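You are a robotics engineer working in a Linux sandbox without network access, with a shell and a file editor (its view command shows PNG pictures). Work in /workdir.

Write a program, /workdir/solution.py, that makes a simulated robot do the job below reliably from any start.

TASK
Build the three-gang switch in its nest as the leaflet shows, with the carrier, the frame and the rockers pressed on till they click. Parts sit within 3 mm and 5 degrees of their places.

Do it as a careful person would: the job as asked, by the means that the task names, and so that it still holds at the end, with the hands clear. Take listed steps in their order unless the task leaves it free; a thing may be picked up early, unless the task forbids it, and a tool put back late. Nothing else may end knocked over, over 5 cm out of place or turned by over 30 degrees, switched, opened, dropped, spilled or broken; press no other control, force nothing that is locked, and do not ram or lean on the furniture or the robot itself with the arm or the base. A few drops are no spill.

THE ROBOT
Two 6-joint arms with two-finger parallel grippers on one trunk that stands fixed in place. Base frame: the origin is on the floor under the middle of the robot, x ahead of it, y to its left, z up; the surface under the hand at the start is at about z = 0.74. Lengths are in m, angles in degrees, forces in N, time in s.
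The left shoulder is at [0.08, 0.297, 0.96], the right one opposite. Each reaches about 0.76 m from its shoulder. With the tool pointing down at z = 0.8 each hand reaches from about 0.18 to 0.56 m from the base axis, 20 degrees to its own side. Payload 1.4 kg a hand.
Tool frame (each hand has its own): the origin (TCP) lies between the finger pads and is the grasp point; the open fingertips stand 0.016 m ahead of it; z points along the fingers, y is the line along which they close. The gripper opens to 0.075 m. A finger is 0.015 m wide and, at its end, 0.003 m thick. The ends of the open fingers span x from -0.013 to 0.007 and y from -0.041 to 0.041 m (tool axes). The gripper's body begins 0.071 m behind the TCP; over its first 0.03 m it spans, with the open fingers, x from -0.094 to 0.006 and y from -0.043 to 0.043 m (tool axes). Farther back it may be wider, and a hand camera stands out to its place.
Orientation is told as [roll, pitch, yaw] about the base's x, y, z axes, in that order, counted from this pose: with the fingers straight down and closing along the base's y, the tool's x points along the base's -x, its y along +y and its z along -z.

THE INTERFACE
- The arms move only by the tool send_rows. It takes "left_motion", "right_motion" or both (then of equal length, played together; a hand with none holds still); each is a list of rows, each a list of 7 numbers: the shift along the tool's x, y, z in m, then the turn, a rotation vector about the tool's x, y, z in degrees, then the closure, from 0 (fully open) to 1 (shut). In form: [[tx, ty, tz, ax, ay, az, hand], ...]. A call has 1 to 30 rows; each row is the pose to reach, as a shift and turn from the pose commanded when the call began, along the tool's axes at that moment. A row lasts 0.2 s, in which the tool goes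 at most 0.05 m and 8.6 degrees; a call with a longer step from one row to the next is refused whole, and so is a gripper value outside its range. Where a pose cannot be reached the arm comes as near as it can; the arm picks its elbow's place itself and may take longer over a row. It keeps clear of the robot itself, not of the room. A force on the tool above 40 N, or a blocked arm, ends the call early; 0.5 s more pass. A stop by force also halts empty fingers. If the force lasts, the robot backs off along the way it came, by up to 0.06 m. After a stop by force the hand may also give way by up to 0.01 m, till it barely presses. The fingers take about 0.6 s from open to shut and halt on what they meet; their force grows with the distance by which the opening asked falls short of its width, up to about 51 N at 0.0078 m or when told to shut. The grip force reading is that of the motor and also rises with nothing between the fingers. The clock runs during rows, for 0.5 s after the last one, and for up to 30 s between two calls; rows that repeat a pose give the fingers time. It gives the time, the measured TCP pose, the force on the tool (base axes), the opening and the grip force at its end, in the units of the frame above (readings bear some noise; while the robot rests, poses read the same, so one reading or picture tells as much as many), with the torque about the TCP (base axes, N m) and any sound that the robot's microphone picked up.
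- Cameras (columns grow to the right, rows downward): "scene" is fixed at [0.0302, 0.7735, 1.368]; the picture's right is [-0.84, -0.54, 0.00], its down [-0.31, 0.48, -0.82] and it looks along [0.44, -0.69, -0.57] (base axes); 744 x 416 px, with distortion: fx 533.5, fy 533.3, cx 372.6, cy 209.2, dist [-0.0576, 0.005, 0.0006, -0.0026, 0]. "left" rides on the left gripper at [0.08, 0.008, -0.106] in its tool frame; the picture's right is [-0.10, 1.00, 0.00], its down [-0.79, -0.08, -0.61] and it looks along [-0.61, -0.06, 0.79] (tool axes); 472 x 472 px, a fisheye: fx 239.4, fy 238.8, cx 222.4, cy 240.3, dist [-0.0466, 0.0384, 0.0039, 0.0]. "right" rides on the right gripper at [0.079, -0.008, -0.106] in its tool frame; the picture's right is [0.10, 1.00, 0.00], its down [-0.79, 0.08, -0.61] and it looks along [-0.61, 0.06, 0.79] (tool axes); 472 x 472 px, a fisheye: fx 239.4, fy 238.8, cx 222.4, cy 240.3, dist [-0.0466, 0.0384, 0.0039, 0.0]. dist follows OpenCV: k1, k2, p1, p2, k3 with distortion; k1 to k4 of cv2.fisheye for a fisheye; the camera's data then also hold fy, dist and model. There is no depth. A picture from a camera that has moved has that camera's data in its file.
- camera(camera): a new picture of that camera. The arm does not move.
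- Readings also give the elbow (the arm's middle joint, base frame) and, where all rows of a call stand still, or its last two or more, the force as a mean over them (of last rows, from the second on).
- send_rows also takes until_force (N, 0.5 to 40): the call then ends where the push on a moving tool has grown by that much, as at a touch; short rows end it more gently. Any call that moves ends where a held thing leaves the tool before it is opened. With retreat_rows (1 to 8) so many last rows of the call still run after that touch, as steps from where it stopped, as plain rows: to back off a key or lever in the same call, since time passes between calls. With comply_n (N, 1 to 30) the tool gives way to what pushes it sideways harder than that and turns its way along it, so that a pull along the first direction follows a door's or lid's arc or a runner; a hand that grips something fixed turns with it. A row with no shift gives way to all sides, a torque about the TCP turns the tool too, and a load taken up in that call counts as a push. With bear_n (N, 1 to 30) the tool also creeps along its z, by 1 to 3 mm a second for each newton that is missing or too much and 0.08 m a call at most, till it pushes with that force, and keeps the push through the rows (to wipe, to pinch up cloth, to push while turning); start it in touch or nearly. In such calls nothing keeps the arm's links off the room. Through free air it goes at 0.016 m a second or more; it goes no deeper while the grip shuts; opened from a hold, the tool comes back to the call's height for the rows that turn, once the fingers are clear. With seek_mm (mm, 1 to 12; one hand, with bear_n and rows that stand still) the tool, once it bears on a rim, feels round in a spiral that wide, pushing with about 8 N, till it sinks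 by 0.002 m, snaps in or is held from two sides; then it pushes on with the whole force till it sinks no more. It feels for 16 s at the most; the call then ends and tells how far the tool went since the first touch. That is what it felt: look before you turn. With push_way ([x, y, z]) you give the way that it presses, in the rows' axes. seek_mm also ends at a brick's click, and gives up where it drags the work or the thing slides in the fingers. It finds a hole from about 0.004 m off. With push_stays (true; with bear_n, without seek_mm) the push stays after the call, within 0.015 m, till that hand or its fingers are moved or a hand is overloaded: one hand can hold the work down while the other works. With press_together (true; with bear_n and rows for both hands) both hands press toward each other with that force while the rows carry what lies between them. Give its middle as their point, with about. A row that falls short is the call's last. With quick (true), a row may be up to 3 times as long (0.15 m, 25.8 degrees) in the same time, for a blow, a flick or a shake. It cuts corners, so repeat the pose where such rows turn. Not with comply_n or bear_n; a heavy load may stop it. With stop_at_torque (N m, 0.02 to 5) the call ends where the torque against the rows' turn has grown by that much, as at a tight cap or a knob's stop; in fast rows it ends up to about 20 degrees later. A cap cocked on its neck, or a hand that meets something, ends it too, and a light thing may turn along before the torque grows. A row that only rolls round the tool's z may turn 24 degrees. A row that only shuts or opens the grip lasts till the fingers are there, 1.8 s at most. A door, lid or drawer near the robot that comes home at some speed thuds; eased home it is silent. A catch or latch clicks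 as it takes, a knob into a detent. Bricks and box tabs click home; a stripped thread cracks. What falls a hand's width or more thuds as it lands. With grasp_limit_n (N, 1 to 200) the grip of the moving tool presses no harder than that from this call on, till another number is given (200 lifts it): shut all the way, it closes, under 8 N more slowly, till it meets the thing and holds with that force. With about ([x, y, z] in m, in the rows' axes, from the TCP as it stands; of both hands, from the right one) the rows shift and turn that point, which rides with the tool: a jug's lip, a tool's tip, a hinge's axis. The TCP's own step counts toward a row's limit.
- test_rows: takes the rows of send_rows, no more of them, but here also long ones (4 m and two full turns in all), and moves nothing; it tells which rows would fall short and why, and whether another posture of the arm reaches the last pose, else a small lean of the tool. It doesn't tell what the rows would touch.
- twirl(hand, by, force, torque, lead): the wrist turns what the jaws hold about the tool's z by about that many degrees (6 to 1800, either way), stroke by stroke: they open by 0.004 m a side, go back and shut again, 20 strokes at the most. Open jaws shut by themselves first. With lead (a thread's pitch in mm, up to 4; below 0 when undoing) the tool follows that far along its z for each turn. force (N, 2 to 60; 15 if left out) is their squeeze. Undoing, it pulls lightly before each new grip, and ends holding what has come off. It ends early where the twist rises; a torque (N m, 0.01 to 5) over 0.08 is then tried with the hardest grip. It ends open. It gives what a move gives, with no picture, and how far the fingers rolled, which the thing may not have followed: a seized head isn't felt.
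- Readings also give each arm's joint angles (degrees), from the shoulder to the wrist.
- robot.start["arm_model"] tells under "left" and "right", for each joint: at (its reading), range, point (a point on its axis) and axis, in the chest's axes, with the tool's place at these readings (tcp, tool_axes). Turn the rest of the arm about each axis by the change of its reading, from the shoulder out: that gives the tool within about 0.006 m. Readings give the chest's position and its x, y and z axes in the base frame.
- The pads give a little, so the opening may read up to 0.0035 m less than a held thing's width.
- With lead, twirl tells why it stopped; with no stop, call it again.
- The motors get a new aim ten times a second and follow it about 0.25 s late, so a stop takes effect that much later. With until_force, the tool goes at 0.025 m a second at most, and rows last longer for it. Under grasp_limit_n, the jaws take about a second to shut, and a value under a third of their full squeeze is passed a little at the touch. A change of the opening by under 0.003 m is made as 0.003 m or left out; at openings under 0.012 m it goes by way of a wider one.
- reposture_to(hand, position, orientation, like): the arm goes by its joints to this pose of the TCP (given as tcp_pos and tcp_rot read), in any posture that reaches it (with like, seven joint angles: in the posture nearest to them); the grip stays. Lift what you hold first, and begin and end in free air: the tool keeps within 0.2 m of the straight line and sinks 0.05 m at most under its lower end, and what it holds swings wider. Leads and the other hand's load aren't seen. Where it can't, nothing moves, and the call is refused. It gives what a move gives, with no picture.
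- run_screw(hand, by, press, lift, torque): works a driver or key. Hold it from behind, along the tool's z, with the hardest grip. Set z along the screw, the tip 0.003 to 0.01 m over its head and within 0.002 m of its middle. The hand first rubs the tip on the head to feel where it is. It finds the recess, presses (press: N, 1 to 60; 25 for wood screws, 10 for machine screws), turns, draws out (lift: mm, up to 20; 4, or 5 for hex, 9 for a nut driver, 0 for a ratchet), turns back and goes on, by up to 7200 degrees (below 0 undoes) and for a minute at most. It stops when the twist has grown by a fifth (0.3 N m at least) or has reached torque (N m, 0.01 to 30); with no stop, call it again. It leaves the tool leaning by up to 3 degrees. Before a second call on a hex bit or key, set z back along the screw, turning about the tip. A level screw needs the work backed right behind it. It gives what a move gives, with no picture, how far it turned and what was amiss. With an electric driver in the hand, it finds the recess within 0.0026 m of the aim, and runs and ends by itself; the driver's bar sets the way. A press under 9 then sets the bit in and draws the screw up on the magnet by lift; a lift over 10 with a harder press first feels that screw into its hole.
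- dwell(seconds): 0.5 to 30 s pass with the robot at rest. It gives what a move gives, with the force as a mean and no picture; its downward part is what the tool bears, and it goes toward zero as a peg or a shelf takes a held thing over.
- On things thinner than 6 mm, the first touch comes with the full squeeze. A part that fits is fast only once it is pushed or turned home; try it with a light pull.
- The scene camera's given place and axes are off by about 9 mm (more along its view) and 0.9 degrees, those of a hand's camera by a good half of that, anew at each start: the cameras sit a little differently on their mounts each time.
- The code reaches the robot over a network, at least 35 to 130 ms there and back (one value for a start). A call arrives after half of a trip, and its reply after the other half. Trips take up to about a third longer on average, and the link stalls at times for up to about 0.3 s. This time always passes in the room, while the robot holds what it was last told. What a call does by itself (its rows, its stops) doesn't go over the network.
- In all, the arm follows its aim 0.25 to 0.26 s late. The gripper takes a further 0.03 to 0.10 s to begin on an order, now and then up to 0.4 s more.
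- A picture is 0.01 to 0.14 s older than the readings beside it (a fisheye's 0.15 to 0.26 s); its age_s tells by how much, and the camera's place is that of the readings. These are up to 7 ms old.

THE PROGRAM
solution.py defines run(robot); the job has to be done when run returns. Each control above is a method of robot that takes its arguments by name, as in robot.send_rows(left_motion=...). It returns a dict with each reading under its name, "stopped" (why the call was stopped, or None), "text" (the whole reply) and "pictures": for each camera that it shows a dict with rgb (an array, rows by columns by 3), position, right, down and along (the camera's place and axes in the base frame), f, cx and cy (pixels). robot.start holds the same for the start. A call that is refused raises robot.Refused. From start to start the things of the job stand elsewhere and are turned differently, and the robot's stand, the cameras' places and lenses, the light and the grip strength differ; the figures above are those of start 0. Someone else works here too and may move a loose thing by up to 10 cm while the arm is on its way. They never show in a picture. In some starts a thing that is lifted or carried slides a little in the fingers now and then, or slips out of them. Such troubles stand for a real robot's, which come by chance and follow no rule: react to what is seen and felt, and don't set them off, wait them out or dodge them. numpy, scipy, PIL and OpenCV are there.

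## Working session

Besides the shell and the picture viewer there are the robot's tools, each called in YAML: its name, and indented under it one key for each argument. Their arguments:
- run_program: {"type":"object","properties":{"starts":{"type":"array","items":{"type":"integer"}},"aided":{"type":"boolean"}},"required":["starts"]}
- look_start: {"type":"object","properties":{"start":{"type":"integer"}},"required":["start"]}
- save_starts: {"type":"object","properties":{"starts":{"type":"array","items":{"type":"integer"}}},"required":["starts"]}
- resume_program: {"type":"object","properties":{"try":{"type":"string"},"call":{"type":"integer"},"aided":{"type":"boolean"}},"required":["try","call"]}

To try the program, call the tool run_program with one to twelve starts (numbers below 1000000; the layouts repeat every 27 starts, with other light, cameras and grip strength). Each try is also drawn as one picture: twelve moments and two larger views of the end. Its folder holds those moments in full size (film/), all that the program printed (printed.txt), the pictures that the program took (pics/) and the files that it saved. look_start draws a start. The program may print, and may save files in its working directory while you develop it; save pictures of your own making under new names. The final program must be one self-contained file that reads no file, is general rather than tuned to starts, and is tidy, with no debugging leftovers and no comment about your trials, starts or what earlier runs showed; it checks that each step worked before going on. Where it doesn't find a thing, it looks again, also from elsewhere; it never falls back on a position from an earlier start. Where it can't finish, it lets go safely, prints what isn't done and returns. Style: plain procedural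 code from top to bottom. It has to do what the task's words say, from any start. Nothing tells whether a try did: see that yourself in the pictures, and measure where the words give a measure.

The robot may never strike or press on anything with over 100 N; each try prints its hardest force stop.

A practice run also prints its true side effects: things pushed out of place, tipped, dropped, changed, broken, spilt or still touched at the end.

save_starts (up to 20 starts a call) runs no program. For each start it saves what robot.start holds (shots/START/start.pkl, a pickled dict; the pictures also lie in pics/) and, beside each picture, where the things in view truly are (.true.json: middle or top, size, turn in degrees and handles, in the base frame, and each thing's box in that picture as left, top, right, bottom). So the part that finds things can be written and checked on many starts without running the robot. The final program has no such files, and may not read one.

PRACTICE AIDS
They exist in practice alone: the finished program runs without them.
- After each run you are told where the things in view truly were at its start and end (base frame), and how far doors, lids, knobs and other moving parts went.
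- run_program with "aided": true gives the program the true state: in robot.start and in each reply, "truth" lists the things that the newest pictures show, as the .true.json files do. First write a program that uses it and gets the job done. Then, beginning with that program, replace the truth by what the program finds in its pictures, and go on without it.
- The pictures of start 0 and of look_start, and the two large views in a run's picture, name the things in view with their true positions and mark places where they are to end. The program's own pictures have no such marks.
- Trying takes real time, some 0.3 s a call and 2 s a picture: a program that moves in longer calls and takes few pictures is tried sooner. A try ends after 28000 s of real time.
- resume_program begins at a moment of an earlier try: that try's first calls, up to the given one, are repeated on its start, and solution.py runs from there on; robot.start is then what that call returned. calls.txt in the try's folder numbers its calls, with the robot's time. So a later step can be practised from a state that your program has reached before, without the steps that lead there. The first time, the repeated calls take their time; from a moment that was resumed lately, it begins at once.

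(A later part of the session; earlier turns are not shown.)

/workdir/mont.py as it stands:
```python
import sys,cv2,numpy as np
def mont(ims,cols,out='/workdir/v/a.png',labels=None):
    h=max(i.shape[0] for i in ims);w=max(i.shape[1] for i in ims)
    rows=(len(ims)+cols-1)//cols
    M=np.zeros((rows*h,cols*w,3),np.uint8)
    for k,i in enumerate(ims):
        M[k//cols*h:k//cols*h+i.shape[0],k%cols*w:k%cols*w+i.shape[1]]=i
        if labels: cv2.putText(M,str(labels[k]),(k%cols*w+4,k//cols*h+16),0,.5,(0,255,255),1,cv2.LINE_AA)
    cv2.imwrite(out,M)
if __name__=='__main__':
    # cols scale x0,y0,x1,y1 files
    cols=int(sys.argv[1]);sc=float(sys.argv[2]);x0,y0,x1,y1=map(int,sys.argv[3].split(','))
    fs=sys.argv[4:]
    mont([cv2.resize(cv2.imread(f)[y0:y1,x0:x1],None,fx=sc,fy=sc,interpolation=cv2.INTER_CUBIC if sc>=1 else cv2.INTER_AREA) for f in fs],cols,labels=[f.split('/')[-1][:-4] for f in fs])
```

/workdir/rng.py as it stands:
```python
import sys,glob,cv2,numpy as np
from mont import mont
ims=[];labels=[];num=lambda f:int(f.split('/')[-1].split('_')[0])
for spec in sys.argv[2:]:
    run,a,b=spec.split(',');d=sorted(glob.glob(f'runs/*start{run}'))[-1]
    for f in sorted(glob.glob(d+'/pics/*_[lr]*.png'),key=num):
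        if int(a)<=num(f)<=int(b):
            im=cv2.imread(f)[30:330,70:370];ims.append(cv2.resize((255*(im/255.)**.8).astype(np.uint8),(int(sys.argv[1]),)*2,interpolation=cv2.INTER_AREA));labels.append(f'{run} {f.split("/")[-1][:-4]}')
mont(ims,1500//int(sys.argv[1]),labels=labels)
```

run_program:
  starts: [412,415]
  aided: true

```text
start 412: the program ran to its end; ended at 1374 s after 544 calls; force stops 0; side effects: none; picture: runs/061_start412/film.png
truly, at the start (base frame, m): common bar middle [0.541, -0.176, 0.749], turned 13.0 degrees; neon lamp block middle [0.518, 0.325, 0.749], turned -22.0 degrees; screw terminal middle [0.568, 0.084, 0.749], turned 122.0 degrees; seesaw contact middle [0.487, 0.363, 0.749], turned 57.0 degrees; plunger toggle middle [0.348, -0.039, 0.753], turned 118.0 degrees; screw terminal middle [0.6, 0.28, 0.749], turned -100.0 degrees; seesaw contact middle [0.512, 0.208, 0.749], turned 93.0 degrees; plunger toggle middle [0.731, -0.028, 0.753], turned 124.0 degrees; screw terminal middle [0.669, 0.154, 0.749], turned -42.0 degrees; seesaw contact middle [0.602, 0.238, 0.749], turned -146.0 degrees; plunger toggle middle [0.395, -0.016, 0.753], turned 38.0 degrees; toggle carrier middle [0.521, 0.45, 0.749], turned -20.0 degrees; gold frame middle [0.56, -0.274, 0.744], turned -128.0 degrees; white rocker middle [0.475, -0.114, 0.746], turned 173.0 degrees; white rocker middle [0.434, 0.063, 0.746], turned -49.0 degrees; white rocker middle [0.494, 0.116, 0.746], turned 8.0 degrees
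truly, at the end (base frame, m): common bar middle [0.585, -0.021, 0.763], turned 90.0 degrees; screw terminal middle [0.55, -0.051, 0.763], turned 90.0 degrees; seesaw contact middle [0.568, -0.021, 0.763], turned 90.0 degrees; plunger toggle middle [0.568, -0.021, 0.773], turned 90.0 degrees; screw terminal middle [0.55, -0.021, 0.763], turned -90.0 degrees; seesaw contact middle [0.568, -0.05, 0.763], turned -90.0 degrees; plunger toggle middle [0.568, 0.01, 0.773], turned 90.0 degrees; screw terminal middle [0.55, 0.009, 0.763], turned 90.0 degrees; seesaw contact middle [0.567, 0.009, 0.763], turned -90.0 degrees; plunger toggle middle [0.568, -0.05, 0.773], turned -90.0 degrees; toggle carrier middle [0.568, -0.02, 0.769], turned 90.0 degrees; gold frame middle [0.56, -0.274, 0.744], turned -128.0 degrees; white rocker middle [0.475, -0.114, 0.746], turned 173.0 degrees; white rocker middle [0.434, 0.063, 0.746], turned -49.0 degrees; white rocker middle [0.494, 0.116, 0.746], turned 8.0 degrees; frame rest middle [0.558, -0.37, 0.747], turned -90.0 degrees
Not built in: frame 1, rocker 1, rocker 2, rocker 3

start 415: the program ran to its end; ended at 249 s after 116 calls; force stops 0; side effects: none; picture: runs/061_start415/film.png
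truly, at the start (base frame, m): common bar middle [0.527, 0.095, 0.749], turned 73.0 degrees; neon lamp block middle [0.646, 0.279, 0.749], turned 164.0 degrees; screw terminal middle [0.588, 0.291, 0.749], turned -17.0 degrees; seesaw contact middle [0.351, -0.134, 0.749], turned 30.0 degrees; plunger toggle middle [0.376, -0.069, 0.753], turned 161.0 degrees; screw terminal middle [0.5, 0.261, 0.749], turned 109.0 degrees; seesaw contact middle [0.479, 0.042, 0.749], turned 30.0 degrees; plunger toggle middle [0.393, -0.257, 0.753], turned 139.0 degrees; screw terminal middle [0.597, 0.067, 0.749], turned 168.0 degrees; seesaw contact middle [0.385, 0.176, 0.749], turned -59.0 degrees; plunger toggle middle [0.539, -0.187, 0.753], turned 156.0 degrees; toggle carrier middle [0.663, 0.129, 0.749], turned -99.0 degrees; gold frame middle [0.559, -0.489, 0.752], turned -106.0 degrees; white rocker middle [0.682, -0.041, 0.746], turned -41.0 degrees; white rocker middle [0.609, -0.079, 0.746], turned 127.0 degrees; white rocker middle [0.471, -0.255, 0.746], turned 69.0 degrees
truly, at the end (base frame, m): common bar middle [0.536, -0.07, 0.763], turned 90.0 degrees; neon lamp block middle [0.646, 0.279, 0.749], turned 164.0 degrees; screw terminal middle [0.588, 0.291, 0.749], turned -17.0 degrees; seesaw contact middle [0.351, -0.134, 0.749], turned 30.0 degrees; plunger toggle middle [0.376, -0.069, 0.753], turned 161.0 degrees; screw terminal middle [0.5, 0.261, 0.749], turned 109.0 degrees; seesaw contact middle [0.479, 0.042, 0.749], turned 30.0 degrees; plunger toggle middle [0.393, -0.257, 0.753], turned 139.0 degrees; screw terminal middle [0.597, 0.067, 0.749], turned 168.0 degrees; seesaw contact middle [0.385, 0.176, 0.749], turned -59.0 degrees; plunger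 toggle middle [0.539, -0.187, 0.753], turned 156.0 degrees; toggle carrier middle [0.663, 0.129, 0.749], turned -99.0 degrees; gold frame middle [0.559, -0.489, 0.752], turned -106.0 degrees; white rocker middle [0.682, -0.041, 0.746], turned -41.0 degrees; white rocker middle [0.609, -0.079, 0.746], turned 127.0 degrees; white rocker middle [0.471, -0.255, 0.746], turned 69.0 degrees
Not built in: contact 1, contact 2, contact 3, terminal 1, terminal 2, terminal 3, lamp 1, carrier 1, toggle 1, toggle 2, toggle 3, frame 1, rocker 1, rocker 2, rocker 3
```

```bash
cd /workdir; sed -n '/== ready/,$p' runs/061_start415/notes.txt | grep -v " nest " | cut -c1-170; sed -n '/== done carrier/,/== done toggle0/p' runs/061_start412/notes.txt | grep -v " nest " | cut -c1-170
```

```text
== ready call 86 t 162
88/38 close bar 0.73 [0.523, 0.106] up 1.0 [0.001, -0.0, -0.0]
91/39 close bar 0.77 [0.525, 0.105] up 1.0 [0.001, 0.001, 0.0]
91/39 PLAN bar 0 5.1 r sk0 way 0 tilt 36 tip [2.7, 0.0, 13.5] 
93/40 pre 0.89 [4.4 0.7 3.1|0.0 -0.5 0.2]
97/40 off [0.3, -0.5, 1.1] jump [-0.5, 0.4, 0.1] w -1.1
98/41 shut 0.63 [2.9 0.1 -1.9|0.0 0.2 0.4]
== held bar0 call 99 t 204
101/42 held 0.25 0.28 0.55 [0.1 0.2 2.5|-0.0 -0.9 0.1] 
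104/43 miss [-4.0 0.2 4.7|-0.2 0.5 -0.2]
106/44 miss [2.2 0.7 2.9|0.4 0.0 -0.1]
114/47 after [0.73, 0.72, 0.6, 0.49, 0.38, 0.38, 0.39] warm 0.79 [-0.0 -0.0 0.2|0.1 0.1 -0.1]
114/47 RESULT bar 0 0.2 0
== done bar0 call 114 t 242
== done carrier0 call 456 t 1137
458/149 close toggle 0.73 [0.73, -0.048] up 1.0 [0.001, -0.008, -0.0]
458/149 PLAN toggle 0 12.4 r sk0 way -90 tilt 57 tip [0.0, 4.0, 24.5] 
460/150 pre 0.80 [0.4 -1.1 -0.0|0.2 0.1 0.0]
462/150 settle 1 [1.0, -0.3, 2.7] spare 9.7 t 1158
462/150 settle 1 [1.0, -0.3, 2.7] spare 9.7 t 1158
464/150 settle 1 [-2.6, -3.7, -6.0] spare 9.3 t 1166
465/150 settle 2 [-0.6, -0.4, -5.0] spare 7.5 t 1171
466/150 settle 3 [2.2, 0.6, 9.4] spare 8.0 t 1175
467/150 settle 4 [-0.5, -0.9, -4.2] spare 7.6 t 1179
468/150 settle 5 [1.0, 0.6, 0.8] spare 7.8 t 1183
469/150 settle 5 [2.3, 1.0, 6.8] spare 7.8 t 1184
470/150 settle 6 [-0.6, 0.8, -4.6] spare 7.3 t 1188
471/150 settle 7 [4.7, 2.6, 16.0] spare 7.5 t 1193
472/150 settle 8 [0.5, 0.4, 2.0] spare 8.7 t 1197
473/150 settle 8 [0.2, 1.2, 0.5] spare 8.4 t 1198
474/150 off [0.2, 1.2, 0.5] jump [0.4, -0.4, 2.6] w -0.9
475/151 shut 0.70 [-2.1 -0.2 4.0|0.1 0.2 -0.1]
== held toggle0 call 476 t 1201
479/152 held 0.51 0.54 0.64 [-1.4 0.2 1.7|-0.0 0.9 0.0] 
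482/153 miss [0.0 0.1 -1.1|0.8 -0.2 0.0]
490/156 after [0.83, 0.75, 0.72, 0.23, 0.21, 0.33, 0.21] warm 0.00 [-0.0 0.1 -0.1|-0.1 -0.3 -0.1]
490/156 RESULT toggle 0 -0.1 0
== done toggle0 call 490 t 1233
```

```bash
cd /workdir; python rng.py 214 412,586,707
```

```text
(no output)
```

View /workdir/v/a.png

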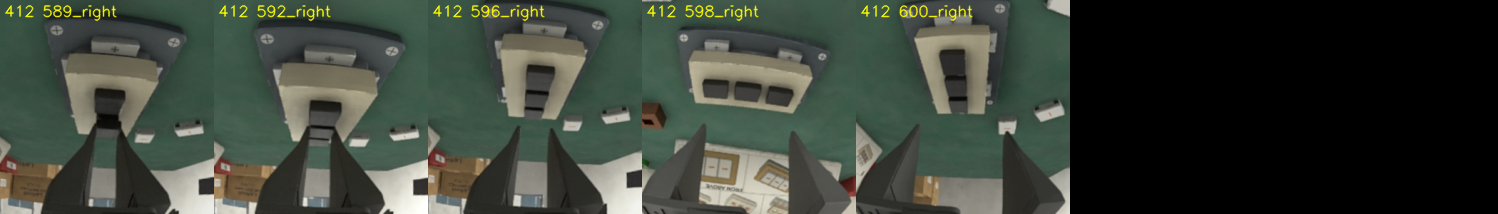

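```bash
cd /workdir; ls; wc -l lib*.py final.py
```

```text
__pycache__
an1.py
an2.py
an3.py
bak
build.py
cam.py
cap_dev.py
chk.py
dev.py
dimfit.pkl
dims.py
dims2.py
dims3.py
dimviews.pkl
drop_dev.py
dv.py
e1.py
e2.py
e3.py
e4.py
e5.py
e6.py
e7.py
ed.py
edge.py
ev.sh
ex2.py
ex3.py
ex4.py
exp.py
far_dev.py
final.py
fing.py
full_dev.py
head.py
kin.py
kinba.py
lay.py
lg.sh
lib0.py
lib1.py
lib2.py
lib3.py
lib3_old.py
lib4.py
lib4_old.py
lib5.py
mont.py
nest27.pkl
nestba.py
o1.txt
o2.txt
part_dev.py
pics
res_dev.py
rng.py
runs
sh.py
shots
show.py
slip_dev.py
solution.py
start0
sv56.pkl
sv57.pkl
sv58.pkl
sv61.pkl
sv64.pkl
sv65.pkl
sv68.pkl
sv72.pkl
sv74.pkl
sv77.pkl
t1.py
t10.py
t11.py
t12.py
t13.py
t14.py
t15.py
t16.py
t17.py
t18.py
t19.py
t2.py
t20.py
t21.py
t22.py
t23.py
t24.py
t25.py
t26.py
t27.py
t28.py
t29.py
t3.py
t30.py
t31.py
t32.py
t33.py
t34.py
t35.py
t36.py
t37.py
t38.py
t39.py
t4.py
t40.py
t41.py
t42.py
t43.py
t44.py
t45.py
t46.py
t47.py
t48.py
t49.py
t5.py
t50.py
t51.py
t52.py
t53.py
t54.py
t55.py
t56.py
t57.py
t6.py
t7.py
t8.py
t9.py
top.txt
v
   582 lib0.py
   221 lib1.py
   389 lib2.py
   378 lib3.py
    52 lib3_old.py
   593 lib4.py
   216 lib4_old.py
   138 lib5.py
  2278 final.py
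  4847 total
```

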